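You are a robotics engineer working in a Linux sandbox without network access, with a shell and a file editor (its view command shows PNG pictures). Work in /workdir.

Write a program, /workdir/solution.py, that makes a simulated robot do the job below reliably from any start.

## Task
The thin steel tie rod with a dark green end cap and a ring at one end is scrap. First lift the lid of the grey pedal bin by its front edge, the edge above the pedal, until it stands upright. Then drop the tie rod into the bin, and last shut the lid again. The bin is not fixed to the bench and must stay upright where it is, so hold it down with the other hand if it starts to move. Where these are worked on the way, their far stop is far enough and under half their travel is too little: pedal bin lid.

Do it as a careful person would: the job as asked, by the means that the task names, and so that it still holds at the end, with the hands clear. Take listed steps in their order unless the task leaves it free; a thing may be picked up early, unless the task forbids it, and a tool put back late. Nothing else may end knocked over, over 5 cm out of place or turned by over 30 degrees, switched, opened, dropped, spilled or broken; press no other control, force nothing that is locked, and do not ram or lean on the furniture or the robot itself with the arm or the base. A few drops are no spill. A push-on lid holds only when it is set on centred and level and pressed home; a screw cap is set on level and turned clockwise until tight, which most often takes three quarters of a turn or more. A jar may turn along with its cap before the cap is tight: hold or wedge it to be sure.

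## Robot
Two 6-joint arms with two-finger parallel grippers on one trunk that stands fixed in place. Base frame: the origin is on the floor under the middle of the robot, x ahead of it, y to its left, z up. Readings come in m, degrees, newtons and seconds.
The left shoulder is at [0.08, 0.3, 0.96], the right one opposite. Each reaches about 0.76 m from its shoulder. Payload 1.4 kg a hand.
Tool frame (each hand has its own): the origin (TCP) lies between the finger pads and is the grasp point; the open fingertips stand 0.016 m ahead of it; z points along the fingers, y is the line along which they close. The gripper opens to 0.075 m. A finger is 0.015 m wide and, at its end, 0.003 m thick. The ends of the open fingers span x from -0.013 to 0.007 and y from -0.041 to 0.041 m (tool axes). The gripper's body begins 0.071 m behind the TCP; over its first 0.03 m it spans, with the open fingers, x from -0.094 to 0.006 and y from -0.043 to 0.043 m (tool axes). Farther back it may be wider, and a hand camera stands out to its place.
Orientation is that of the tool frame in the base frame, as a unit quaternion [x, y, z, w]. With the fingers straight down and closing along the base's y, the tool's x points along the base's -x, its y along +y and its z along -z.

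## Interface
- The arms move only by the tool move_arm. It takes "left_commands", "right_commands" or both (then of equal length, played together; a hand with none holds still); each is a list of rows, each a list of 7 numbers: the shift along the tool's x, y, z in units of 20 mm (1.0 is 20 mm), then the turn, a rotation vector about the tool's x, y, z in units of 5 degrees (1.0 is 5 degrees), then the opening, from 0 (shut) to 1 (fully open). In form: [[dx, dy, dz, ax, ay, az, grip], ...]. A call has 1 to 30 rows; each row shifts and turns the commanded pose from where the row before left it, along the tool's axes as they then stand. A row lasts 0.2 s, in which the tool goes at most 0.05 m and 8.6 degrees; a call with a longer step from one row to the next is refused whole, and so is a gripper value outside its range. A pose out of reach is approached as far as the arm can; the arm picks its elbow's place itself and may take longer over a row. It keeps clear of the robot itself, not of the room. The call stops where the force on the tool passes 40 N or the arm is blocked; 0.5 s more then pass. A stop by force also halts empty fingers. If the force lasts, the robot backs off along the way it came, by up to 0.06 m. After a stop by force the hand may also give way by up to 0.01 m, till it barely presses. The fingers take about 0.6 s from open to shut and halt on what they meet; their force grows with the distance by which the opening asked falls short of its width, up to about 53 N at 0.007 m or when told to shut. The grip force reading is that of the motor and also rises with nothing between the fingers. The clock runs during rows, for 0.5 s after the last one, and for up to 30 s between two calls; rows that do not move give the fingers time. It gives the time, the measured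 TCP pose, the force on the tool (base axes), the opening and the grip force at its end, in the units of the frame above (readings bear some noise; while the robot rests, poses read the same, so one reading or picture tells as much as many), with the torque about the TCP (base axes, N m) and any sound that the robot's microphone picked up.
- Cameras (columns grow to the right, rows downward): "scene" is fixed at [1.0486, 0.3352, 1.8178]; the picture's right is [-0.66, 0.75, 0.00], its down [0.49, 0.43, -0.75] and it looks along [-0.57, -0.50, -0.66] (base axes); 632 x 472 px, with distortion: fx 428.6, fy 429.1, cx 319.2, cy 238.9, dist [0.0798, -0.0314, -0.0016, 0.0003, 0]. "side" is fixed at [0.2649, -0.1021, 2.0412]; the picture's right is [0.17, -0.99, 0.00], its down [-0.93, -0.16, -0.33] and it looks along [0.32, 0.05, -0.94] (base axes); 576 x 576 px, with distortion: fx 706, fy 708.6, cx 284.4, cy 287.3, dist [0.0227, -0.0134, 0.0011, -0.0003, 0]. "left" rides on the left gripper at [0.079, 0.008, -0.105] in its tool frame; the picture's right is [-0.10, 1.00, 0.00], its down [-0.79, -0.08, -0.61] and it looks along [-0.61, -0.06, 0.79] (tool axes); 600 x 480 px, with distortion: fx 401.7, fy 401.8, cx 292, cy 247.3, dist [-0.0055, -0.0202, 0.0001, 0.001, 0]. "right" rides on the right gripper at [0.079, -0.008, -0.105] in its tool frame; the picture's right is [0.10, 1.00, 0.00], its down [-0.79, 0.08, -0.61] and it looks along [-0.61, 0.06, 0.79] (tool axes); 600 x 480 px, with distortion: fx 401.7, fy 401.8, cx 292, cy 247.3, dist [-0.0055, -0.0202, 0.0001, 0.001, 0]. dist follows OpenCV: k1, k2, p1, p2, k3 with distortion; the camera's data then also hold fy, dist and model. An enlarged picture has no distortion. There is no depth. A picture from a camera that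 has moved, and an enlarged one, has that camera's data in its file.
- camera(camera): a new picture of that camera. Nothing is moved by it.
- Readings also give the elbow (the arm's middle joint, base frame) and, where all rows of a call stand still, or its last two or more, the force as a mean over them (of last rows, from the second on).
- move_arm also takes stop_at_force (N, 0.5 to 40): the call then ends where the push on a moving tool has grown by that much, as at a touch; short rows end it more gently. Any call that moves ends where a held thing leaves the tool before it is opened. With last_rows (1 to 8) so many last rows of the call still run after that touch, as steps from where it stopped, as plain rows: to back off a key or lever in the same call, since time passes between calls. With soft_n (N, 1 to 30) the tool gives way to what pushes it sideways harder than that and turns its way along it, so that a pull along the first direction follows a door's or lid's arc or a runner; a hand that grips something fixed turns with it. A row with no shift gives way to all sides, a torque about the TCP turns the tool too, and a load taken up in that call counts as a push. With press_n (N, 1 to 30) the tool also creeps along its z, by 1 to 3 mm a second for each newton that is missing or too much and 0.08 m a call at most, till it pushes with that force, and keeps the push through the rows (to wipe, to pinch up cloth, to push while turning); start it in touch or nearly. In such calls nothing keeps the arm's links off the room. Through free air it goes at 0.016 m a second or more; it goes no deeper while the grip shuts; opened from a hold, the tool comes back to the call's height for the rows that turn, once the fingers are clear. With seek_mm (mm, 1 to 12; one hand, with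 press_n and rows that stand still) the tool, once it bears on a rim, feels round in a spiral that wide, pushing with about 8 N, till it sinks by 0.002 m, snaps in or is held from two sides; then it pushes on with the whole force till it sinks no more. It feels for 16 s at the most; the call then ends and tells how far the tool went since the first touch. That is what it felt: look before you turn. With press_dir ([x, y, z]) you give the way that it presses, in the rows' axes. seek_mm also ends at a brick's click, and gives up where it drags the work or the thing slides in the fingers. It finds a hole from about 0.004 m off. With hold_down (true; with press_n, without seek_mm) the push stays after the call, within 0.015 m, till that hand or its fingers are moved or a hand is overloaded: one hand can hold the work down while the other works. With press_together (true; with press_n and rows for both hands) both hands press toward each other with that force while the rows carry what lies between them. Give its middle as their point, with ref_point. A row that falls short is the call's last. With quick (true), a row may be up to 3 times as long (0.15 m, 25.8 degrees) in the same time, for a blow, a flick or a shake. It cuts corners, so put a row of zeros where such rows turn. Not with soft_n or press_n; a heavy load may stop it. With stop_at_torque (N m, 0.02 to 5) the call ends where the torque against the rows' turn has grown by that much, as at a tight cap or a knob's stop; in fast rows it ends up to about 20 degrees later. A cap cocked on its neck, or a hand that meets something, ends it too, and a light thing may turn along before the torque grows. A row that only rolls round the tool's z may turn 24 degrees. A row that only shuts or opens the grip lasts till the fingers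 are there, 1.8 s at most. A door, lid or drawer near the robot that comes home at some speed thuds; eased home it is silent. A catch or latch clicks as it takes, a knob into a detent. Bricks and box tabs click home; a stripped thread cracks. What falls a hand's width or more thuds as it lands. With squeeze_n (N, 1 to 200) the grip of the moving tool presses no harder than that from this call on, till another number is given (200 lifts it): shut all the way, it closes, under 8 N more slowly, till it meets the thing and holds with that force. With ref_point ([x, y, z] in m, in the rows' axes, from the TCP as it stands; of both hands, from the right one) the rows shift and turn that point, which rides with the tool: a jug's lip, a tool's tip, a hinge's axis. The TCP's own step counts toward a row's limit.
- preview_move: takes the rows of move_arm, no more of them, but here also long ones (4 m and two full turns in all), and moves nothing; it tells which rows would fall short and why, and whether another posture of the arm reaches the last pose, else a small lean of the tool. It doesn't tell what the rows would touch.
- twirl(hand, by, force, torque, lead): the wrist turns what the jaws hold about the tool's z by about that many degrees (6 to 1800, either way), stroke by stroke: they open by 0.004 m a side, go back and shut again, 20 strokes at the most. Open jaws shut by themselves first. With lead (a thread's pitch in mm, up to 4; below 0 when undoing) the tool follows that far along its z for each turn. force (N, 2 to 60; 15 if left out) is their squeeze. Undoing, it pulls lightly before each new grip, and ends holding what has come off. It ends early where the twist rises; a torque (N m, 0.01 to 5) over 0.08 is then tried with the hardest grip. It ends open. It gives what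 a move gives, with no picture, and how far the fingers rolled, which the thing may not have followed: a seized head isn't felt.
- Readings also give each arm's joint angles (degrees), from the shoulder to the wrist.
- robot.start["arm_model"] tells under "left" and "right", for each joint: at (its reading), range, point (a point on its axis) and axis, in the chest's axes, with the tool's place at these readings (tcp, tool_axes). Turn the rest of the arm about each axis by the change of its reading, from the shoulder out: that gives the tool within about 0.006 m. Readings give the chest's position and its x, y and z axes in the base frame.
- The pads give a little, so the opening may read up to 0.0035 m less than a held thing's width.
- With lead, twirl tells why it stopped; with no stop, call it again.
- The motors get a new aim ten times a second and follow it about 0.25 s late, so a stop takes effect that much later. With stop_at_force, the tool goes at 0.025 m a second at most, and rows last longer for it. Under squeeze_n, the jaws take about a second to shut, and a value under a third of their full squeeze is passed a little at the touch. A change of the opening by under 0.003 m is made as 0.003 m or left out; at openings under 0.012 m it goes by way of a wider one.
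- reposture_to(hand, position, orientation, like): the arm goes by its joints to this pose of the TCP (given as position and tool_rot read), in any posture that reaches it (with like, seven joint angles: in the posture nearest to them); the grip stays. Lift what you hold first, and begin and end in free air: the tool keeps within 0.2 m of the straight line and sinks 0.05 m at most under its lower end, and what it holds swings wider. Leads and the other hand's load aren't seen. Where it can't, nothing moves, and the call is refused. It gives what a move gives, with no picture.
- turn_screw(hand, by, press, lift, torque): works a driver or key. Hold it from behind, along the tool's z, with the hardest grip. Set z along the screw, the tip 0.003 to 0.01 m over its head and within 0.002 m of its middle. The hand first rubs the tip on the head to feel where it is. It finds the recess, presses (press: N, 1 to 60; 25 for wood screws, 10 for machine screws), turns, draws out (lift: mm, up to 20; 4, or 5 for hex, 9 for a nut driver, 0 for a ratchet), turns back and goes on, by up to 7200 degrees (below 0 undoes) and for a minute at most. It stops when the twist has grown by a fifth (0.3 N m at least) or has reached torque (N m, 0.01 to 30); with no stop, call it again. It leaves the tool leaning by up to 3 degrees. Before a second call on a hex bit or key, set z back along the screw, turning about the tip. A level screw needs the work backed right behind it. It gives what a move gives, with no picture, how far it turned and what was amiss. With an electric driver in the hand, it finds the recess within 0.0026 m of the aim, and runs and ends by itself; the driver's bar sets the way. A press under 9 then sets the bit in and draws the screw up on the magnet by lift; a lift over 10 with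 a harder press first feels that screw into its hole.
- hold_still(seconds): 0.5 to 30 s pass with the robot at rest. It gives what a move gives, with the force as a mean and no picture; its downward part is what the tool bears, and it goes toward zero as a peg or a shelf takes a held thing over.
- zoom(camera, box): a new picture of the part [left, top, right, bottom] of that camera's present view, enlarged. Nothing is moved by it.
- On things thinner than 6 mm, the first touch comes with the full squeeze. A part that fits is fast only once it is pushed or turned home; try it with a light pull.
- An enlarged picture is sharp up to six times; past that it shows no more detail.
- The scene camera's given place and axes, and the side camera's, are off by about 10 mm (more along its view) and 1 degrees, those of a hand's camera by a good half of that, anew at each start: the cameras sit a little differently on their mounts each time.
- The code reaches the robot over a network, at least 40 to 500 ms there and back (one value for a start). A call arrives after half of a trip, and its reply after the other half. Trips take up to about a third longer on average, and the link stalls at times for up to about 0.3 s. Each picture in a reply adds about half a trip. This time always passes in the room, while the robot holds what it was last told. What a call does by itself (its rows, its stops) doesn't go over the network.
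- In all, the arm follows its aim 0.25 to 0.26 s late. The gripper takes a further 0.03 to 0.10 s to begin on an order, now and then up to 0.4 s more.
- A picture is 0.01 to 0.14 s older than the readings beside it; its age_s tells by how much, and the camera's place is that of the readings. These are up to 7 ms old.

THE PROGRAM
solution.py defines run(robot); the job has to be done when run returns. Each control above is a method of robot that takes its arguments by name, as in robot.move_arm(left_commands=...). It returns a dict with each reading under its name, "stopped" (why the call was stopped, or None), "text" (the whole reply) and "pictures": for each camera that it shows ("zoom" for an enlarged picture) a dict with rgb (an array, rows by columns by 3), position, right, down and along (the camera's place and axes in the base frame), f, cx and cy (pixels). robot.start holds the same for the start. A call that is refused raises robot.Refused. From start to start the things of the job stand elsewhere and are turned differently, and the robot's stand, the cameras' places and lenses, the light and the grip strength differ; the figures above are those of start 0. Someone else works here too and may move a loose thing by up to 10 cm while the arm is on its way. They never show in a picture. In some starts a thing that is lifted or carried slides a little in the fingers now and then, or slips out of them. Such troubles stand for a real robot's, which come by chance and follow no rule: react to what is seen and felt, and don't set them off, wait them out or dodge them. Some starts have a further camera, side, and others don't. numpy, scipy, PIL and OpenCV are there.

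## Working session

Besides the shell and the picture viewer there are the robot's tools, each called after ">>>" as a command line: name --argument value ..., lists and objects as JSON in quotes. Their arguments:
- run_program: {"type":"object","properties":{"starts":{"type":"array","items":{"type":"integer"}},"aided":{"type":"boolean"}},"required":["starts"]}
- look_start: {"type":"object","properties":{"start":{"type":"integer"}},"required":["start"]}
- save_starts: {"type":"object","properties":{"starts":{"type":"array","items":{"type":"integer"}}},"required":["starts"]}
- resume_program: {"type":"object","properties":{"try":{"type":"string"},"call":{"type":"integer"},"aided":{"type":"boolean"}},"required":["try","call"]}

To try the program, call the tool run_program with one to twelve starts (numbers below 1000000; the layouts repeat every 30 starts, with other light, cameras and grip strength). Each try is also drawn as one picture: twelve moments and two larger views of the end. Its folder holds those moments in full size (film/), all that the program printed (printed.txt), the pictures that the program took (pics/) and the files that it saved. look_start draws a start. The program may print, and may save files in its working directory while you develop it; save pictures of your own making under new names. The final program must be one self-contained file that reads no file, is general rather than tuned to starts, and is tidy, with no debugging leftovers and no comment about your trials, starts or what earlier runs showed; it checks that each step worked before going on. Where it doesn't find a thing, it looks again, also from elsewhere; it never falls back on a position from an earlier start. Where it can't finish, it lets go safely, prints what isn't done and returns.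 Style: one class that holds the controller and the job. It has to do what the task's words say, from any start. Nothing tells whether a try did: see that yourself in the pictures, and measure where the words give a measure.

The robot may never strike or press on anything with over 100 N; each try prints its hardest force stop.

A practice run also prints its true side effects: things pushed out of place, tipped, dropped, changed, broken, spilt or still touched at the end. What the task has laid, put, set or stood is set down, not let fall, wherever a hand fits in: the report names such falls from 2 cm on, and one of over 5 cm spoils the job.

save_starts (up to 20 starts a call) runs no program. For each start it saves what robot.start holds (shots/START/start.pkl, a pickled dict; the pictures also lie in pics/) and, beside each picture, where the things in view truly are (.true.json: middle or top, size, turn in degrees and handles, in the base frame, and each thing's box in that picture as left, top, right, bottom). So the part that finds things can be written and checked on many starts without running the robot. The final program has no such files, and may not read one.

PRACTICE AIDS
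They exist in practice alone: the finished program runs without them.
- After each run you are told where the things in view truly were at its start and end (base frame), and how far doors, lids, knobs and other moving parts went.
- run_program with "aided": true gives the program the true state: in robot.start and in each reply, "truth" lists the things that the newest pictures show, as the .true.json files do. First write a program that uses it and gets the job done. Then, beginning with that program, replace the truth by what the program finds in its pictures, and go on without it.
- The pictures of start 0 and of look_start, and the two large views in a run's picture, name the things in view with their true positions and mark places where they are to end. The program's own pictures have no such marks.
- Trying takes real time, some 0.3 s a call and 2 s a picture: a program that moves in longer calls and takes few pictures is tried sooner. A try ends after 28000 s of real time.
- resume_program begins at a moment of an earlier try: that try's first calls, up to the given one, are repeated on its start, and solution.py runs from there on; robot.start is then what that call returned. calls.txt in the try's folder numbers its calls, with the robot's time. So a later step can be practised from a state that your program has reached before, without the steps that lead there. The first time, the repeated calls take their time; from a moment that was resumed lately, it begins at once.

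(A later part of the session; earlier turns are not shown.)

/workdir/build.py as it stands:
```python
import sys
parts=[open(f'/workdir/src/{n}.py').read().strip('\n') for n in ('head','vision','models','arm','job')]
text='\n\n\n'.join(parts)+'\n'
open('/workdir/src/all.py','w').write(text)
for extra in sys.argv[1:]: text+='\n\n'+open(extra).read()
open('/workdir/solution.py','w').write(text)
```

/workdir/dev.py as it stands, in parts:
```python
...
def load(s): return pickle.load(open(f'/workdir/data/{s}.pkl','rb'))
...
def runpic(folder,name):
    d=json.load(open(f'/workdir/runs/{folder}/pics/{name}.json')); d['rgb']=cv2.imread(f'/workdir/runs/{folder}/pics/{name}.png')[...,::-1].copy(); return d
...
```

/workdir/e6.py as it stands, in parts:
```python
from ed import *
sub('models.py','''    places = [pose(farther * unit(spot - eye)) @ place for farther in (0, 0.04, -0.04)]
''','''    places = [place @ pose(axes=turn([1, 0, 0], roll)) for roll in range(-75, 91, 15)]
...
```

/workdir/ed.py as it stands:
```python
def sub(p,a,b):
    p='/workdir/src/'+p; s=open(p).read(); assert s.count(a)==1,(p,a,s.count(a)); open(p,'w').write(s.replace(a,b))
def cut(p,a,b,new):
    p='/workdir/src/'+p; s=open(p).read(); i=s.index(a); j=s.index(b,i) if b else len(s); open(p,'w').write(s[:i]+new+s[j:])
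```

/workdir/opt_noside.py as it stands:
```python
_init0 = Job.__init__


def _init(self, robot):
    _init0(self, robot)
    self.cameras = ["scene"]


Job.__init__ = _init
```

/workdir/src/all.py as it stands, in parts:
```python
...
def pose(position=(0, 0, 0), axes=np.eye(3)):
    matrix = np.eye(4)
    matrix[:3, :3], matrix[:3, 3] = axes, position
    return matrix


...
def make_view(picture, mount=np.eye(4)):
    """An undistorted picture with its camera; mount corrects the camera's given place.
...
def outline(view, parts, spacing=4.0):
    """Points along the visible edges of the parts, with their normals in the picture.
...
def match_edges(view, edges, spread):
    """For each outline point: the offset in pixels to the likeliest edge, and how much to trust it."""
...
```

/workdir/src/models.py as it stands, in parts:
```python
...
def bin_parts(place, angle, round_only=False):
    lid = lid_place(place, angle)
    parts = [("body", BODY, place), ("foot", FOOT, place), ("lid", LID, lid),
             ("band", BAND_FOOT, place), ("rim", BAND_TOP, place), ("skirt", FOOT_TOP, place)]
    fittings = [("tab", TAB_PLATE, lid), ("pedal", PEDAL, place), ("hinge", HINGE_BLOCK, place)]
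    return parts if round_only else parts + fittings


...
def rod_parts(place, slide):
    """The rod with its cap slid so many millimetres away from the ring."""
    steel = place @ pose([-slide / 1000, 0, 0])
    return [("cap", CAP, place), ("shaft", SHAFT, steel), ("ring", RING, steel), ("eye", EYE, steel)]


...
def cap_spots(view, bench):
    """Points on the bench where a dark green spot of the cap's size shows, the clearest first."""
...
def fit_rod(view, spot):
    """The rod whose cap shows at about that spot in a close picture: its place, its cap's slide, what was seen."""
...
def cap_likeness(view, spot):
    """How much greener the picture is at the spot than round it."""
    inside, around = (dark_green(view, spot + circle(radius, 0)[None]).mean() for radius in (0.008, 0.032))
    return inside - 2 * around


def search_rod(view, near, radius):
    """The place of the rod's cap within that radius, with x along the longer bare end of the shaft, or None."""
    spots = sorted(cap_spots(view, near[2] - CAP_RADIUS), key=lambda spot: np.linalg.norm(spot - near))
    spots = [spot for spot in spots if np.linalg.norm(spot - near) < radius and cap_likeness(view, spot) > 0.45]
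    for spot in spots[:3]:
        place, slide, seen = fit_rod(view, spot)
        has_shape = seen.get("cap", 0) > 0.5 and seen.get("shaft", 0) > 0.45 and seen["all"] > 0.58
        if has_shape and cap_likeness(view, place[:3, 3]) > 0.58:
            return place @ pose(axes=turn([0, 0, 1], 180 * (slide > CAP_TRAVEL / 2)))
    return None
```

```bash
cd /workdir && cat > t37.py <<'E'
import pickle,numpy as np
np.set_printoptions(precision=2,suppress=True,linewidth=200)
R=pickle.load(open('r35.pkl','rb'))+pickle.load(open('r35a.pkl','rb'))
F=[r for r in R if not r[3] and r[4]>.5 and r[5].get('all',0)>.45]
for r in F: print(r[0],r[1],r[2],'all %.2f cap %.2f sh %.2f col %.2f'%(r[5]['all'],r[5].get('cap',0),r[5].get('shaft',0),r[4]),np.array(r[6]),'diff %.2f inner %.2f'%(r[5].get('shaft',0)-np.mean(r[6]),r[7]))
print('missed true')
acc=lambda r:r[5].get('cap',0)>.5 and r[5].get('shaft',0)>.45 and r[5].get('all',0)>.58 and r[4]>.58
for r in R:
    if r[3] and not acc(r): print(r[0],r[1],r[2],'all %.2f cap %.2f sh %.2f col %.2f'%(r[5]['all'],r[5].get('cap',0),r[5].get('shaft',0),r[4]),np.array(r[6]))
E
python3 t37.py
```

```text
010_start34 055_zoom [ 0.77 -0.34] all 0.68 cap 0.45 sh 0.79 col 0.54 [0.13 0.33 0.7  0.67] diff 0.33 inner 0.72
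011_start33 030_zoom [ 0.86 -0.62] all 0.67 cap 0.37 sh 0.81 col 0.54 [0.68 0.73 0.19 0.15] diff 0.37 inner 0.78
011_start40 034_zoom [ 0.8  -0.53] all 0.63 cap 0.34 sh 0.76 col 0.56 [0.69 0.72 0.32 0.23] diff 0.27 inner 0.77
013_start39 060_zoom [ 0.84 -0.39] all 0.71 cap 0.57 sh 0.79 col 0.53 [0.07 0.28 0.66 0.75] diff 0.34 inner 0.76
013_start41 059_zoom [ 0.9  -0.25] all 0.53 cap 0.42 sh 0.53 col 0.51 [0.15 0.39 0.33 0.25] diff 0.25 inner 0.43
014_start66 057_zoom [ 0.93 -0.28] all 0.49 cap 0.35 sh 0.57 col 0.51 [0.23 0.34 0.37 0.29] diff 0.26 inner 0.38
015_start31 069_zoom [ 0.57 -0.17] all 0.66 cap 0.00 sh 0.00 col 0.79 [0 0 0 0] diff 0.00 inner 0.22
015_start34 073_zoom [ 0.77 -0.34] all 0.71 cap 0.53 sh 0.78 col 0.60 [0.12 0.36 0.68 0.73] diff 0.30 inner 0.72
015_start36 065_zoom [ 0.86 -0.57] all 0.60 cap 0.36 sh 0.69 col 0.58 [0.6  0.64 0.19 0.12] diff 0.30 inner 0.78
016_start31 111_zoom [ 0.79 -0.23] all 0.54 cap 0.23 sh 0.25 col 0.58 [0.33 0.38 0.33 0.27] diff -0.08 inner 0.43
016_start33 030_zoom [ 0.86 -0.62] all 0.66 cap 0.36 sh 0.79 col 0.53 [0.69 0.73 0.18 0.15] diff 0.35 inner 0.81
017_start49 065_zoom [ 0.62 -0.18] all 0.58 cap 0.00 sh 0.00 col 0.90 [0 0 0 0] diff 0.00 inner 0.27
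017_start51 062_zoom [ 0.85 -0.22] all 0.59 cap 0.46 sh 0.35 col 0.54 [0.47 0.3  0.21 0.4 ] diff 0.01 inner 0.22
017_start53 062_zoom [ 0.9  -0.26] all 0.65 cap 0.43 sh 0.75 col 0.53 [0.61 0.75 0.68 0.24] diff 0.18 inner 0.49
017_start55 068_zoom [ 0.62 -0.18] all 0.63 cap 0.00 sh 0.00 col 0.74 [0 0 0 0] diff 0.00 inner 0.20
017_start56 065_zoom [ 0.77 -0.25] all 0.54 cap 0.56 sh 0.35 col 0.60 [0.34 0.23 0.29 0.21] diff 0.09 inner 0.36
017_start57 066_zoom [ 0.95 -0.37] all 0.76 cap 0.60 sh 0.83 col 0.54 [0.13 0.55 0.73 0.8 ] diff 0.27 inner 0.75
017_start57 070_zoom [ 0.84 -0.32] all 0.63 cap 0.41 sh 0.81 col 0.60 [0.2  0.71 0.64 0.48] diff 0.30 inner 0.72
017_start58 066_zoom [ 0.62 -0.18] all 0.58 cap 0.00 sh 0.00 col 0.94 [0 0 0 0] diff 0.00 inner 0.18
011_start30 034_left [0.87 0.01] all 0.53 cap 0.37 sh 0.48 col 0.52 [0.34 0.53 0.39 0.36] diff 0.08 inner 0.16
011_start39 035_left [0.79 0.04] all 0.59 cap 0.41 sh 0.58 col 0.67 [0.32 0.45 0.35 0.37] diff 0.21 inner 0.23
011_start39 048_left [0.79 0.03] all 0.52 cap 0.28 sh 0.56 col 0.75 [0.31 0.38 0.32 0.33] diff 0.23 inner 0.22
011_start39 060_left [0.78 0.04] all 0.54 cap 0.32 sh 0.44 col 0.66 [0.34 0.29 0.33 0.3 ] diff 0.13 inner 0.37
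011_start39 066_left [0.79 0.04] all 0.53 cap 0.38 sh 0.57 col 0.68 [0.32 0.33 0.37 0.32] diff 0.24 inner 0.27
013_start39 037_left [0.78 0.04] all 0.52 cap 0.32 sh 0.51 col 0.63 [0.3  0.45 0.32 0.36] diff 0.16 inner 0.32
013_start45 034_left [0.85 0.04] all 0.60 cap 0.40 sh 0.59 col 0.62 [0.34 0.43 0.42 0.37] diff 0.20 inner 0.25
014_start36 034_left [ 0.86 -0.1 ] all 0.46 cap 0.44 sh 0.61 col 0.65 [0.24 0.4  0.58 0.5 ] diff 0.18 inner 0.94
014_start42 038_left [ 0.89 -0.1 ] all 0.52 cap 0.39 sh 0.55 col 0.90 [0.52 0.61 0.39 0.31] diff 0.09 inner 0.94
014_start69 036_left [0.8  0.02] all 0.53 cap 0.37 sh 0.56 col 0.67 [0.36 0.37 0.39 0.3 ] diff 0.20 inner 0.18
014_start69 037_left [0.79 0.02] all 0.56 cap 0.37 sh 0.58 col 0.67 [0.35 0.38 0.38 0.31] diff 0.22 inner 0.16
014_start72 035_left [ 0.89 -0.13] all 0.47 cap 0.29 sh 0.46 col 0.97 [0.57 0.57 0.32 0.25] diff 0.03 inner 0.91
015_start30 044_left [0.86 0.01] all 0.55 cap 0.44 sh 0.54 col 0.53 [0.34 0.52 0.35 0.4 ] diff 0.13 inner 0.16
015_start31 069_zoom [ 0.57 -0.17] all 0.66 cap 0.00 sh 0.00 col 0.79 [0 0 0 0] diff 0.00 inner 0.22
015_start36 038_left [ 0.86 -0.1 ] all 0.46 cap 0.42 sh 0.61 col 0.69 [0.29 0.4  0.55 0.45] diff 0.19 inner 0.96
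016_start30 039_left [0.87 0.01] all 0.54 cap 0.46 sh 0.51 col 0.53 [0.37 0.57 0.38 0.36] diff 0.09 inner 0.17
016_start31 078_left [ 0.97 -0.25] all 0.55 cap 0.26 sh 0.67 col 0.51 [0.55 0.59 0.44 0.31] diff 0.20 inner 0.76
016_start31 079_left [ 0.96 -0.25] all 0.54 cap 0.24 sh 0.67 col 0.52 [0.58 0.61 0.46 0.34] diff 0.17 inner 0.81
016_start31 111_zoom [ 0.79 -0.23] all 0.54 cap 0.23 sh 0.25 col 0.58 [0.33 0.38 0.33 0.27] diff -0.08 inner 0.43
016_start31 175_left [ 0.94 -0.27] all 0.61 cap 0.35 sh 0.69 col 0.52 [0.62 0.66 0.66 0.59] diff 0.06 inner 0.85
016_start31 176_left [ 0.94 -0.27] all 0.62 cap 0.37 sh 0.66 col 0.51 [0.61 0.73 0.67 0.67] diff -0.01 inner 0.83
016_start33 034_left [ 0.86 -0.02] all 0.54 cap 0.35 sh 0.54 col 0.54 [0.37 0.45 0.52 0.41] diff 0.10 inner 0.43
016_start36 114_left [ 0.59 -0.  ] all 0.72 cap 0.75 sh 0.76 col 0.79 [0.08 0.14 0.19 0.18] diff 0.62 inner 0.55
016_start36 158_left [ 0.59 -0.  ] all 0.76 cap 0.76 sh 0.81 col 0.74 [0.18 0.1  0.32 0.15] diff 0.63 inner 0.48
017_start49 065_zoom [ 0.62 -0.18] all 0.58 cap 0.00 sh 0.00 col 0.90 [0 0 0 0] diff 0.00 inner 0.27
017_start55 068_zoom [ 0.62 -0.18] all 0.63 cap 0.00 sh 0.00 col 0.74 [0 0 0 0] diff 0.00 inner 0.20
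017_start57 070_zoom [ 0.84 -0.32] all 0.63 cap 0.41 sh 0.81 col 0.60 [0.2  0.71 0.64 0.48] diff 0.30 inner 0.72
017_start58 066_zoom [ 0.62 -0.18] all 0.58 cap 0.00 sh 0.00 col 0.94 [0 0 0 0] diff 0.00 inner 0.18
missed true
013_start39 040_left [0.52 0.06] all 0.58 cap 0.60 sh 0.55 col 0.45 [0.02 0.03 0.03 0.03]
013_start42 035_left [0.57 0.03] all 0.56 cap 0.55 sh 0.61 col 0.65 [0.07 0.11 0.12 0.14]
014_start36 034_left [0.58 0.02] all 0.63 cap 0.43 sh 0.84 col 0.67 [0.03 0.05 0.15 0.01]
014_start42 038_left [0.59 0.03] all 0.58 cap 0.54 sh 0.62 col 0.49 [0.1  0.12 0.22 0.16]
014_start48 045_left [0.58 0.07] all 0.63 cap 0.64 sh 0.57 col 0.55 [0.07 0.09 0.16 0.12]
014_start60 037_left [0.55 0.04] all 0.51 cap 0.35 sh 0.60 col 0.70 [0.13 0.13 0.11 0.27]
014_start69 040_left [0.54 0.06] all 0.60 cap 0.58 sh 0.62 col 0.54 [0.02 0.05 0.03 0.02]
014_start72 035_left [0.58 0.02] all 0.64 cap 0.62 sh 0.65 col 0.53 [0.08 0.12 0.32 0.11]
015_start30 047_left [0.54 0.05] all 0.51 cap 0.62 sh 0.65 col 0.65 [0.08 0.14 0.05 0.01]
015_start33 066_left [0.56 0.05] all 0.67 cap 0.69 sh 0.76 col 0.47 [0.05 0.07 0.09 0.02]
016_start30 042_left [0.54 0.05] all 0.61 cap 0.67 sh 0.56 col 0.51 [0.04 0.12 0.11 0.04]
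016_start33 037_left [0.56 0.04] all 0.65 cap 0.68 sh 0.64 col 0.44 [0.04 0.06 0.09 0.02]
016_start36 154_left [0.6  0.02] all 0.78 cap 0.78 sh 0.78 col 0.42 [0.06 0.12 0.21 0.14]
017_start52 041_left [0.57 0.08] all 0.63 cap 0.52 sh 0.75 col 0.45 [0.03 0.09 0.19 0.04]
017_start57 045_left [0.56 0.08] all 0.62 cap 0.43 sh 0.80 col 0.56 [0.04 0.06 0.15 0.03]
```

```bash
cd /workdir && python3 - <<'E'
from ed import *
sub('models.py','''def search_rod(view, near, radius):''','''def chance_edges(view, place, slide):
    """How well the shaft seems to show a little beside its place, as it would anywhere on a ribbed thing."""
    beside = [outline(view, rod_parts(place @ pose([0, aside, 0]), slide)) for aside in (-0.014, -0.008, 0.008, 0.014)]
    trusts = [match_edges(view, edges, 1.5)[1][edges["names"] == "shaft"].mean()
              for edges in beside if "shaft" in edges["names"]]
    return np.mean(trusts) if trusts else 1.0


def search_rod(view, near, radius):''')
sub('models.py','''        has_shape = seen.get("cap", 0) > 0.5 and seen.get("shaft", 0) > 0.45 and seen["all"] > 0.58
        if has_shape and cap_likeness(view, place[:3, 3]) > 0.58:''','''        has_cap = seen.get("cap", 0) > 0.5 and cap_likeness(view, place[:3, 3]) > 0.58
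        has_shaft = seen.get("shaft", 0) > chance_edges(view, place, slide) + 0.36
        if has_cap and has_shaft and seen["all"] > 0.58:''')
E
python3 build.py log.py; python3 t32.py | cut -c1-150
cat > t38.py <<'E'
from dev import *
for f,n,B in (('017_start57','070_zoom',(.6,-.15)),('017_start57','066_zoom',(.6,-.15)),('015_start34','073_zoom',(.55,-.15)),('013_start39','060_zoom',(.6,-.2))):
    v=make_view(runpic(f,n)); v['masks']=[(sh,p) for nm,sh,p in bin_parts(pose([*B,.75]),93) if nm in('body','lid','tab','pedal')]
    for sp in cap_spots(v,.752)[:3]:
        pl,sl,seen=fit_rod(v,sp); print(f,n,sp,'%.2f %.2f'%(seen.get('shaft',0),chance_edges(v,pl,sl)),search_rod(v,sp,.03) is not None)
E
python3 t38.py
```

```text
1 | [ 11. -12.] h-2 all 0.64 cap 0.85 sh 0.77 col 0.90/0.79 | [ 4. -1.] h-1 all 0.73 cap 0.75 sh 0.79 col 0.88/0.72
20 | [ 11. -15.] h-6 all 0.64 cap 0.79 sh 0.77 col 0.85/0.76 | [-0. -0.] h0 all 0.77 cap 0.84 sh 0.75 col 0.84/0.69
23 | [-10.   0.] h-1 all 0.78 cap 0.82 sh 0.78 col 0.84/0.79 | [0. 1.] h0 all 0.77 cap 0.81 sh 0.79 col 0.89/0.79
25 | [ 1. -3.] h-0 all 0.75 cap 0.83 sh 0.76 col 0.88/0.75 | [1. 2.] h0 all 0.74 cap 0.82 sh 0.74 col 0.86/0.74
3 | [-7.  3.] h1 all 0.75 cap 0.85 sh 0.71 col 0.91/0.89 | [ 3. -2.] h-0 all 0.78 cap 0.85 sh 0.75 col 0.89/0.90
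4 | [-9.  1.] h-2 all 0.76 cap 0.84 sh 0.75 col 0.84/0.85 | [2. 2.] h-0 all 0.74 cap 0.81 sh 0.71 col 0.85/0.85
31 | [ 14. -18.] h-4 all 0.77 cap 0.83 sh 0.74 col 0.87/0.88 | [ 3. -1.] h-0 all 0.77 cap 0.81 sh 0.79 col 0.92/0.85
32 | [  9. -28.] h-1 all 0.79 cap 0.82 sh 0.73 col 0.90/0.92 | [-7. -2.] h0 all 0.77 cap 0.81 sh 0.77 col 0.92/0.94
34 | [-9.  0.] h-1 all 0.68 cap 0.85 sh 0.80 col 0.92/0.81 | [2. 2.] h-1 all 0.67 cap 0.83 sh 0.82 col 0.95/0.79
35 | [  9. -10.] h4 all 0.80 cap 0.85 sh 0.77 col 0.87/0.83 | [-1.  7.] h1 all 0.77 cap 0.85 sh 0.70 col 0.89/0.84
37 | [ 21. -16.] h-1 all 0.70 cap 0.69 sh 0.67 col 0.82/0.79 | [0. 2.] h0 all 0.73 cap 0.82 sh 0.67 col 0.88/0.88
30 | [-7.  7.] h3 all 0.70 cap 0.72 sh 0.74 col 0.94/0.88 | [5. 0.] h0 all 0.73 cap 0.79 sh 0.73 col 0.89/0.85
33 | [-10.   4.] h0 all 0.72 cap 0.80 sh 0.71 col 0.92/0.72 | [ 4. -2.] h-0 all 0.73 cap 0.79 sh 0.73 col 0.92/0.72
36 | [ 25. -26.] h-1 all 0.80 cap 0.86 sh 0.78 col 0.88/0.90 | [ 4. -2.] h-0 all 0.76 cap 0.74 sh 0.83 col 0.88/0.88
38 | [-20.   6.] h-1 all 0.74 cap 0.74 sh 0.79 col 0.90/0.90 | [ 3. -1.] h0 all 0.74 cap 0.81 sh 0.73 col 0.90/0.91
39 | [-23.  27.] h1 all 0.60 cap 0.58 sh 0.59 col 0.95/0.73 | [ 2. -0.] h-1 all 0.68 cap 0.72 sh 0.71 col 0.86/0.69
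40 | [-6.  6.] h-4 all 0.76 cap 0.80 sh 0.81 col 0.91/0.89 | [ 4. -0.] h-2 all 0.78 cap 0.82 sh 0.79 col 0.90/0.88
41 | [  6. -17.] h-1 all 0.72 cap 0.73 sh 0.75 col 0.87/0.87 | [-1.  8.] h0 all 0.76 cap 0.84 sh 0.72 col 0.88/0.85
42 | [ 32. -24.] h-4 all 0.77 cap 0.80 sh 0.80 col 0.89/0.92 | [ 4. -2.] h0 all 0.75 cap 0.78 sh 0.77 col 0.89/0.86
017_start57 070_zoom [ 0.842 -0.32   0.766] 0.81 0.52 False
017_start57 066_zoom [ 0.948 -0.366  0.766] 0.83 0.55 False
017_start57 066_zoom [ 0.882 -0.228  0.766] 0.22 0.32 False
017_start57 066_zoom [ 0.714 -0.208  0.766] 0.14 0.18 False
015_start34 073_zoom [ 0.768 -0.34   0.766] 0.78 0.48 False
015_start34 073_zoom [ 0.798 -0.562  0.766] 0.74 0.58 False
013_start39 060_zoom [ 0.842 -0.392  0.766] 0.79 0.44 False
```

```bash
cd /workdir && python3 build.py log.py opt_noside.py
```

```text
(no output)
```

>>> run_program --starts '[90,93,96,99,91,94,97,100,103,105,92,118]'

```text
start 90: the program ran to its end; ended at 127 s after 57 calls; force stops 0; side effects: none; picture: runs/018_start90/film.png
truly, at the start (base frame, m): pedal bin lid middle [0.6, -0.199, 1.113], turned to -0.0 degrees (shut 0.0, open 94.0); handle tie rod middle [0.572, 0.043, 0.764], turned -90.0 degrees; pedal bin middle [0.6, -0.2, 0.922], turned -180.0 degrees; tie rod end cap middle [0.545, 0.043, 0.764], slid to 0.0002 (shut 0.0, open 0.08); pedal middle [0.6, -0.05, 0.789], turned to -0.0 degrees (shut 0.0, open 6.0)
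truly, at the end (base frame, m): pedal bin lid middle [0.602, -0.2, 1.113], turned to -0.0 degrees (shut 0.0, open 94.0); handle tie rod middle [0.619, -0.222, 0.788], turned -142.0 degrees; pedal bin middle [0.602, -0.201, 0.922], turned -180.0 degrees; tie rod end cap middle [0.602, -0.201, 0.788], slid to -0.0 (shut 0.0, open 0.08); pedal middle [0.601, -0.051, 0.789], turned to -0.0 degrees (shut 0.0, open 6.0); wok handle middle [0.822, 0.33, 0.811], turned -74.0 degrees; nut middle [0.828, 0.245, 0.815], turned 16.0 degrees
truly, parts that move: pedal bin lid turns from 0 (shut) to 94 (open) degrees: -0 at the start, -0 to 92.9 on the way, -0 at the end; tie rod end cap slides from 0 (shut) to 80 (open) mm: 0.2 at the start, -0 to 1.2 on the way, -0 at the end; pedal turns from 0 (shut) to 6 (open) degrees: -0 at the start, -0 to -0 on the way, -0 at the end
The tie rod is in the bin and the lid is shut.

start 93: the program ran to its end; ended at 113 s after 61 calls; force stops 0; side effects: none; picture: runs/018_start93/film.png
truly, at the start (base frame, m): pedal bin lid middle [0.6, -0.199, 1.113], turned to -0.0 degrees (shut 0.0, open 94.0); handle tie rod middle [0.572, 0.043, 0.764], turned -90.0 degrees; pedal bin middle [0.6, -0.2, 0.922], turned -180.0 degrees; tie rod end cap middle [0.545, 0.043, 0.764], slid to 0.0002 (shut 0.0, open 0.08); pedal middle [0.6, -0.05, 0.789], turned to -0.0 degrees (shut 0.0, open 6.0); wok handle middle [0.822, 0.33, 0.811], turned -74.0 degrees
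truly, at the end (base frame, m): pedal bin lid middle [0.6, -0.199, 1.113], turned to -0.0 degrees (shut 0.0, open 94.0); handle tie rod middle [0.616, -0.232, 0.788], turned -136.0 degrees; pedal bin middle [0.6, -0.2, 0.922], turned 180.0 degrees; tie rod end cap middle [0.597, -0.213, 0.788], slid to -0.0 (shut 0.0, open 0.08); pedal middle [0.601, -0.05, 0.789], turned to -0.0 degrees (shut 0.0, open 6.0); wok handle middle [0.822, 0.33, 0.811], turned -74.0 degrees; nut middle [0.828, 0.245, 0.815], turned 16.0 degrees
truly, parts that move: pedal bin lid turns from 0 (shut) to 94 (open) degrees: -0 at the start, -0 to 92.5 on the way, -0 at the end; tie rod end cap slides from 0 (shut) to 80 (open) mm: 0.2 at the start, -0 to 3.1 on the way, -0 at the end; pedal turns from 0 (shut) to 6 (open) degrees: -0 at the start, -0 to -0 on the way, -0 at the end
The tie rod is in the bin and the lid is shut.

start 96: the program ran to its end; ended at 127 s after 60 calls; force stops 0; side effects: none; picture: runs/018_start96/film.png
truly, at the start (base frame, m): pedal bin lid middle [0.6, -0.199, 1.113], turned to -0.0 degrees (shut 0.0, open 94.0); handle tie rod middle [0.572, 0.043, 0.764], turned -90.0 degrees; pedal bin middle [0.6, -0.2, 0.922], turned -180.0 degrees; tie rod end cap middle [0.545, 0.043, 0.764], slid to 0.0002 (shut 0.0, open 0.08); pedal middle [0.6, -0.05, 0.789], turned to -0.0 degrees (shut 0.0, open 6.0); wok handle middle [0.822, 0.33, 0.811], turned -74.0 degrees
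truly, at the end (base frame, m): pedal bin lid middle [0.6, -0.199, 1.113], turned to -0.0 degrees (shut 0.0, open 94.0); handle tie rod middle [0.623, -0.233, 0.788], turned -139.0 degrees; pedal bin middle [0.6, -0.2, 0.922], turned 180.0 degrees; tie rod end cap middle [0.608, -0.216, 0.788], slid to 0.0039 (shut 0.0, open 0.08); pedal middle [0.601, -0.05, 0.789], turned to -0.0 degrees (shut 0.0, open 6.0); wok handle middle [0.822, 0.33, 0.811], turned -74.0 degrees; nut middle [0.828, 0.245, 0.815], turned 16.0 degrees
truly, parts that move: pedal bin lid turns from 0 (shut) to 94 (open) degrees: -0 at the start, -0 to 92.8 on the way, -0 at the end; tie rod end cap slides from 0 (shut) to 80 (open) mm: 0.2 at the start, 0 to 3.9 on the way, 3.9 at the end; pedal turns from 0 (shut) to 6 (open) degrees: -0 at the start, -0 to -0 on the way, -0 at the end
The tie rod is in the bin and the lid is shut.

start 99: the program ran to its end; ended at 126 s after 63 calls; force stops 0; side effects: none; picture: runs/018_start99/film.png
truly, at the start (base frame, m): pedal bin lid middle [0.6, -0.199, 1.113], turned to -0.0 degrees (shut 0.0, open 94.0); handle tie rod middle [0.572, 0.043, 0.764], turned -90.0 degrees; pedal bin middle [0.6, -0.2, 0.922], turned -180.0 degrees; tie rod end cap middle [0.545, 0.043, 0.764], slid to 0.0002 (shut 0.0, open 0.08); pedal middle [0.6, -0.05, 0.789], turned to -0.0 degrees (shut 0.0, open 6.0); wok handle middle [0.822, 0.33, 0.811], turned -74.0 degrees; nut middle [0.828, 0.245, 0.815], turned 16.0 degrees
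truly, at the end (base frame, m): pedal bin lid middle [0.599, -0.2, 1.113], turned to -0.0 degrees (shut 0.0, open 94.0); handle tie rod middle [0.585, -0.213, 0.788], turned -135.0 degrees; pedal bin middle [0.599, -0.201, 0.922], turned 179.0 degrees; tie rod end cap middle [0.566, -0.194, 0.788], slid to -0.0 (shut 0.0, open 0.08); pedal middle [0.601, -0.051, 0.789], turned to -0.0 degrees (shut 0.0, open 6.0); wok handle middle [0.822, 0.33, 0.811], turned -74.0 degrees
truly, parts that move: pedal bin lid turns from 0 (shut) to 94 (open) degrees: -0 at the start, -0 to 92.2 on the way, -0 at the end; tie rod end cap slides from 0 (shut) to 80 (open) mm: 0.2 at the start, 0 to 0.2 on the way, -0 at the end; pedal turns from 0 (shut) to 6 (open) degrees: -0 at the start, -0 to -0 on the way, -0 at the end
The tie rod is in the bin and the lid is shut.

start 91: the program ran to its end; ended at 124 s after 60 calls; force stops 0; side effects: none; picture: runs/018_start91/film.png
truly, at the start (base frame, m): pedal bin lid middle [0.55, -0.149, 1.113], turned to -0.0 degrees (shut 0.0, open 94.0); handle tie rod middle [0.522, 0.093, 0.764], turned -90.0 degrees; pedal bin middle [0.55, -0.15, 0.922], turned -180.0 degrees; tie rod end cap middle [0.495, 0.093, 0.764], slid to 0.0002 (shut 0.0, open 0.08); pedal middle [0.55, 0.0, 0.789], turned to -0.0 degrees (shut 0.0, open 6.0); wok handle middle [0.772, 0.38, 0.811], turned -74.0 degrees
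truly, at the end (base frame, m): pedal bin lid middle [0.551, -0.149, 1.113], turned to -0.0 degrees (shut 0.0, open 94.0); handle tie rod middle [0.567, -0.17, 0.79], turned -166.0 degrees; pedal bin middle [0.551, -0.15, 0.922], turned -180.0 degrees; tie rod end cap middle [0.567, -0.168, 0.79], slid to 0.026 (shut 0.0, open 0.08); pedal middle [0.551, 0.0, 0.789], turned to -0.0 degrees (shut 0.0, open 6.0); nut middle [0.778, 0.295, 0.815], turned 16.0 degrees; wok handle middle [0.772, 0.38, 0.811], turned -74.0 degrees
truly, parts that move: pedal bin lid turns from 0 (shut) to 94 (open) degrees: -0 at the start, -0 to 93.4 on the way, -0 at the end; tie rod end cap slides from 0 (shut) to 80 (open) mm: 0.2 at the start, -0 to 26 on the way, 26 at the end; pedal turns from 0 (shut) to 6 (open) degrees: -0 at the start, -0 to -0 on the way, -0 at the end
The tie rod is in the bin and the lid is shut.

start 94: the program ran to its end; ended at 123 s after 74 calls; force stops 0; side effects: none; picture: runs/018_start94/film.png
truly, at the start (base frame, m): pedal bin lid middle [0.55, -0.149, 1.113], turned to -0.0 degrees (shut 0.0, open 94.0); handle tie rod middle [0.522, 0.093, 0.764], turned -90.0 degrees; pedal bin middle [0.55, -0.15, 0.922], turned -180.0 degrees; tie rod end cap middle [0.495, 0.093, 0.764], slid to 0.0002 (shut 0.0, open 0.08); pedal middle [0.55, 0.0, 0.789], turned to -0.0 degrees (shut 0.0, open 6.0); wok handle middle [0.772, 0.38, 0.811], turned -74.0 degrees; nut middle [0.796, 0.295, 0.803], turned 16.0 degrees
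truly, at the end (base frame, m): pedal bin lid middle [0.551, -0.15, 1.113], turned to -0.0 degrees (shut 0.0, open 94.0); handle tie rod middle [0.522, 0.093, 0.764], turned -90.0 degrees; pedal bin middle [0.551, -0.151, 0.922], turned -179.0 degrees; tie rod end cap middle [0.495, 0.093, 0.764], slid to 0.0002 (shut 0.0, open 0.08); pedal middle [0.549, -0.001, 0.789], turned to -0.0 degrees (shut 0.0, open 6.0); wok handle middle [0.772, 0.38, 0.811], turned -74.0 degrees
truly, parts that move: pedal bin lid turns from 0 (shut) to 94 (open) degrees: -0 at the start, -0 to 92.3 on the way, -0 at the end; tie rod end cap slides from 0 (shut) to 80 (open) mm: 0.2 at the start, 0.2 to 0.2 on the way, 0.2 at the end; pedal turns from 0 (shut) to 6 (open) degrees: -0 at the start, -0 to -0 on the way, -0 at the end
discard_rod: the rod doesn't lie where the hand can take it
discard_rod: the rod doesn't lie where the hand can take it
discard_rod: the rod doesn't lie where the hand can take it
discard_rod: the rod doesn't lie where the hand can take it
discard_rod: the rod doesn't lie where the hand can take it
discard_rod: the rod doesn't lie where the hand can take it
Not done: drop the tie rod into the bin

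start 97: the program ran to its end; ended at 130 s after 65 calls; force stops 0; side effects: none; picture: runs/018_start97/film.png
truly, at the start (base frame, m): pedal bin lid middle [0.55, -0.149, 1.113], turned to -0.0 degrees (shut 0.0, open 94.0); handle tie rod middle [0.522, 0.093, 0.764], turned -90.0 degrees; pedal bin middle [0.55, -0.15, 0.922], turned -180.0 degrees; tie rod end cap middle [0.495, 0.093, 0.764], slid to 0.0002 (shut 0.0, open 0.08); pedal middle [0.55, 0.0, 0.789], turned to -0.0 degrees (shut 0.0, open 6.0); wok handle middle [0.772, 0.38, 0.811], turned -74.0 degrees; eye bolt middle [0.739, -0.238, 0.77], turned -90.0 degrees
truly, at the end (base frame, m): pedal bin lid middle [0.551, -0.15, 1.113], turned to -0.0 degrees (shut 0.0, open 94.0); handle tie rod middle [0.571, -0.17, 0.79], turned -173.0 degrees; pedal bin middle [0.551, -0.151, 0.922], turned -180.0 degrees; tie rod end cap middle [0.571, -0.17, 0.79], slid to 0.027 (shut 0.0, open 0.08); pedal middle [0.549, -0.001, 0.789], turned to -0.0 degrees (shut 0.0, open 6.0); nut middle [0.778, 0.295, 0.815], turned 16.0 degrees; wok handle middle [0.772, 0.38, 0.811], turned -74.0 degrees; screw middle [0.813, 0.299, 0.818], turned 15.0 degrees
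truly, parts that move: pedal bin lid turns from 0 (shut) to 94 (open) degrees: -0 at the start, -0 to 92.9 on the way, -0 at the end; tie rod end cap slides from 0 (shut) to 80 (open) mm: 0.2 at the start, 0 to 27 on the way, 27 at the end; pedal turns from 0 (shut) to 6 (open) degrees: -0 at the start, -0 to -0 on the way, -0 at the end
The tie rod is in the bin and the lid is shut.

start 100: the program ran to its end; ended at 120 s after 61 calls; force stops 0; side effects: none; picture: runs/018_start100/film.png
truly, at the start (base frame, m): pedal bin lid middle [0.55, -0.149, 1.113], turned to -0.0 degrees (shut 0.0, open 94.0); handle tie rod middle [0.522, 0.093, 0.764], turned -90.0 degrees; pedal bin middle [0.55, -0.15, 0.922], turned -180.0 degrees; tie rod end cap middle [0.495, 0.093, 0.764], slid to 0.0002 (shut 0.0, open 0.08); pedal middle [0.55, 0.0, 0.789], turned to -0.0 degrees (shut 0.0, open 6.0); wok handle middle [0.772, 0.38, 0.811], turned -74.0 degrees
truly, at the end (base frame, m): pedal bin lid middle [0.55, -0.149, 1.113], turned to -0.0 degrees (shut 0.0, open 94.0); handle tie rod middle [0.578, -0.159, 0.79], turned -109.0 degrees; pedal bin middle [0.55, -0.15, 0.922], turned 180.0 degrees; tie rod end cap middle [0.575, -0.159, 0.79], slid to 0.0238 (shut 0.0, open 0.08); pedal middle [0.55, 0.0, 0.789], turned to -0.0 degrees (shut 0.0, open 6.0); nut middle [0.778, 0.295, 0.815], turned 16.0 degrees; wok handle middle [0.772, 0.38, 0.811], turned -74.0 degrees; nut middle [0.796, 0.295, 0.803], turned 16.0 degrees; screw middle [0.813, 0.299, 0.818], turned 15.0 degrees; eye bolt middle [0.739, -0.238, 0.77], turned -90.0 degrees
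truly, parts that move: pedal bin lid turns from 0 (shut) to 94 (open) degrees: -0 at the start, -0 to 93.2 on the way, -0 at the end; tie rod end cap slides from 0 (shut) to 80 (open) mm: 0.2 at the start, 0 to 23.8 on the way, 23.8 at the end; pedal turns from 0 (shut) to 6 (open) degrees: -0 at the start, -0 to -0 on the way, -0 at the end
The tie rod is in the bin and the lid is shut.

start 103: the program ran to its end; ended at 128 s after 73 calls; force stops 0; side effects: none; picture: runs/018_start103/film.png
truly, at the start (base frame, m): pedal bin lid middle [0.55, -0.149, 1.113], turned to -0.0 degrees (shut 0.0, open 94.0); handle tie rod middle [0.522, 0.093, 0.764], turned -90.0 degrees; pedal bin middle [0.55, -0.15, 0.922], turned -180.0 degrees; tie rod end cap middle [0.495, 0.093, 0.764], slid to 0.0002 (shut 0.0, open 0.08); pedal middle [0.55, 0.0, 0.789], turned to -0.0 degrees (shut 0.0, open 6.0); wok handle middle [0.772, 0.38, 0.811], turned -74.0 degrees; eye bolt middle [0.739, -0.238, 0.77], turned -90.0 degrees
truly, at the end (base frame, m): pedal bin lid middle [0.551, -0.15, 1.113], turned to -0.0 degrees (shut 0.0, open 94.0); handle tie rod middle [0.522, 0.093, 0.764], turned -90.0 degrees; pedal bin middle [0.551, -0.151, 0.922], turned -180.0 degrees; tie rod end cap middle [0.495, 0.093, 0.764], slid to 0.0002 (shut 0.0, open 0.08); pedal middle [0.55, -0.001, 0.789], turned to -0.0 degrees (shut 0.0, open 6.0); wok handle middle [0.772, 0.38, 0.811], turned -74.0 degrees; eye bolt middle [0.739, -0.238, 0.77], turned -90.0 degrees
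truly, parts that move: pedal bin lid turns from 0 (shut) to 94 (open) degrees: -0 at the start, -0 to 92.1 on the way, -0 at the end; tie rod end cap slides from 0 (shut) to 80 (open) mm: 0.2 at the start, 0.2 to 0.2 on the way, 0.2 at the end; pedal turns from 0 (shut) to 6 (open) degrees: -0 at the start, -0 to -0 on the way, -0 at the end
discard_rod: the rod doesn't lie where the hand can take it
discard_rod: the rod doesn't lie where the hand can take it
discard_rod: the rod doesn't lie where the hand can take it
discard_rod: the rod doesn't lie where the hand can take it
discard_rod: the rod doesn't lie where the hand can take it
discard_rod: the rod doesn't lie where the hand can take it
Not done: drop the tie rod into the bin

start 105: the program ran to its end; ended at 118 s after 63 calls; force stops 0; side effects: none; picture: runs/018_start105/film.png
truly, at the start (base frame, m): pedal bin lid middle [0.55, -0.149, 1.113], turned to -0.0 degrees (shut 0.0, open 94.0); handle tie rod middle [0.522, 0.093, 0.764], turned -90.0 degrees; pedal bin middle [0.55, -0.15, 0.922], turned -180.0 degrees; tie rod end cap middle [0.495, 0.093, 0.764], slid to 0.0002 (shut 0.0, open 0.08); pedal middle [0.55, 0.0, 0.789], turned to -0.0 degrees (shut 0.0, open 6.0); wok handle middle [0.772, 0.38, 0.811], turned -74.0 degrees; eye bolt middle [0.739, -0.238, 0.77], turned -90.0 degrees
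truly, at the end (base frame, m): pedal bin lid middle [0.55, -0.149, 1.113], turned to -0.0 degrees (shut 0.0, open 94.0); handle tie rod middle [0.565, -0.174, 0.791], turned -131.0 degrees; pedal bin middle [0.55, -0.15, 0.922], turned 180.0 degrees; tie rod end cap middle [0.563, -0.173, 0.79], slid to 0.0247 (shut 0.0, open 0.08); pedal middle [0.55, 0.0, 0.789], turned to -0.0 degrees (shut 0.0, open 6.0); nut middle [0.778, 0.295, 0.815], turned 16.0 degrees; wok handle middle [0.772, 0.38, 0.811], turned -74.0 degrees; nut middle [0.796, 0.295, 0.803], turned 16.0 degrees; screw middle [0.813, 0.299, 0.818], turned 15.0 degrees; eye bolt middle [0.739, -0.238, 0.77], turned -90.0 degrees
truly, parts that move: pedal bin lid turns from 0 (shut) to 94 (open) degrees: -0 at the start, -0 to 92.8 on the way, -0 at the end; tie rod end cap slides from 0 (shut) to 80 (open) mm: 0.2 at the start, -0 to 24.7 on the way, 24.7 at the end; pedal turns from 0 (shut) to 6 (open) degrees: -0 at the start, -0 to -0 on the way, -0 at the end
The tie rod is in the bin and the lid is shut.

start 92: the program ran to its end; ended at 123 s after 61 calls; force stops 0; side effects: none; picture: runs/018_start92/film.png
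truly, at the start (base frame, m): pedal bin lid middle [0.6, -0.149, 1.113], turned to -0.0 degrees (shut 0.0, open 94.0); handle tie rod middle [0.572, 0.093, 0.764], turned -90.0 degrees; pedal bin middle [0.6, -0.15, 0.922], turned -180.0 degrees; tie rod end cap middle [0.545, 0.093, 0.764], slid to 0.0002 (shut 0.0, open 0.08); pedal middle [0.6, 0.0, 0.789], turned to -0.0 degrees (shut 0.0, open 6.0); eye bolt middle [0.789, -0.238, 0.77], turned -90.0 degrees; eye bolt middle [0.788, -0.188, 0.796], turned -90.0 degrees; eye bolt middle [0.78, -0.155, 0.791], turned -90.0 degrees; wok handle middle [0.822, 0.38, 0.811], turned -74.0 degrees; eye bolt middle [0.801, -0.138, 0.77], turned -90.0 degrees
truly, at the end (base frame, m): pedal bin lid middle [0.6, -0.149, 1.113], turned to -0.0 degrees (shut 0.0, open 94.0); handle tie rod middle [0.637, -0.168, 0.788], turned -145.0 degrees; pedal bin middle [0.6, -0.15, 0.922], turned 180.0 degrees; tie rod end cap middle [0.632, -0.161, 0.788], slid to 0.0185 (shut 0.0, open 0.08); pedal middle [0.601, 0.0, 0.789], turned to -0.0 degrees (shut 0.0, open 6.0); nut middle [0.828, 0.295, 0.815], turned 16.0 degrees; wok handle middle [0.822, 0.38, 0.811], turned -74.0 degrees
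truly, parts that move: pedal bin lid turns from 0 (shut) to 94 (open) degrees: -0 at the start, -0 to 91.4 on the way, -0 at the end; tie rod end cap slides from 0 (shut) to 80 (open) mm: 0.2 at the start, -0 to 18.5 on the way, 18.5 at the end; pedal turns from 0 (shut) to 6 (open) degrees: -0 at the start, -0 to -0 on the way, -0 at the end
The tie rod is in the bin and the lid is shut.

start 118: the program ran to its end; ended at 127 s after 61 calls; force stops 0; side effects: none; picture: runs/018_start118/film.png
truly, at the start (base frame, m): pedal bin lid middle [0.6, -0.149, 1.113], turned to -0.0 degrees (shut 0.0, open 94.0); handle tie rod middle [0.572, 0.093, 0.764], turned -90.0 degrees; pedal bin middle [0.6, -0.15, 0.922], turned -180.0 degrees; tie rod end cap middle [0.545, 0.093, 0.764], slid to 0.0002 (shut 0.0, open 0.08); pedal middle [0.6, 0.0, 0.789], turned to -0.0 degrees (shut 0.0, open 6.0); eye bolt middle [0.789, -0.238, 0.77], turned -90.0 degrees; eye bolt middle [0.788, -0.188, 0.796], turned -90.0 degrees; eye bolt middle [0.78, -0.155, 0.791], turned -90.0 degrees; wok handle middle [0.822, 0.38, 0.811], turned -74.0 degrees; eye bolt middle [0.807, -0.205, 0.77], turned -90.0 degrees; eye bolt middle [0.801, -0.138, 0.77], turned -90.0 degrees
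truly, at the end (base frame, m): pedal bin lid middle [0.601, -0.151, 1.113], turned to -0.0 degrees (shut 0.0, open 94.0); handle tie rod middle [0.634, -0.178, 0.788], turned -137.0 degrees; pedal bin middle [0.601, -0.152, 0.922], turned -179.0 degrees; tie rod end cap middle [0.625, -0.168, 0.788], slid to 0.0142 (shut 0.0, open 0.08); pedal middle [0.598, -0.002, 0.789], turned to -0.0 degrees (shut 0.0, open 6.0); nut middle [0.828, 0.295, 0.815], turned 16.0 degrees; wok handle middle [0.822, 0.38, 0.811], turned -74.0 degrees
truly, parts that move: pedal bin lid turns from 0 (shut) to 94 (open) degrees: -0 at the start, -0 to 92.4 on the way, -0 at the end; tie rod end cap slides from 0 (shut) to 80 (open) mm: 0.2 at the start, -0 to 14.2 on the way, 14.2 at the end; pedal turns from 0 (shut) to 6 (open) degrees: -0 at the start, -0 to -0 on the way, -0 at the end
The tie rod is in the bin and the lid is shut.
```

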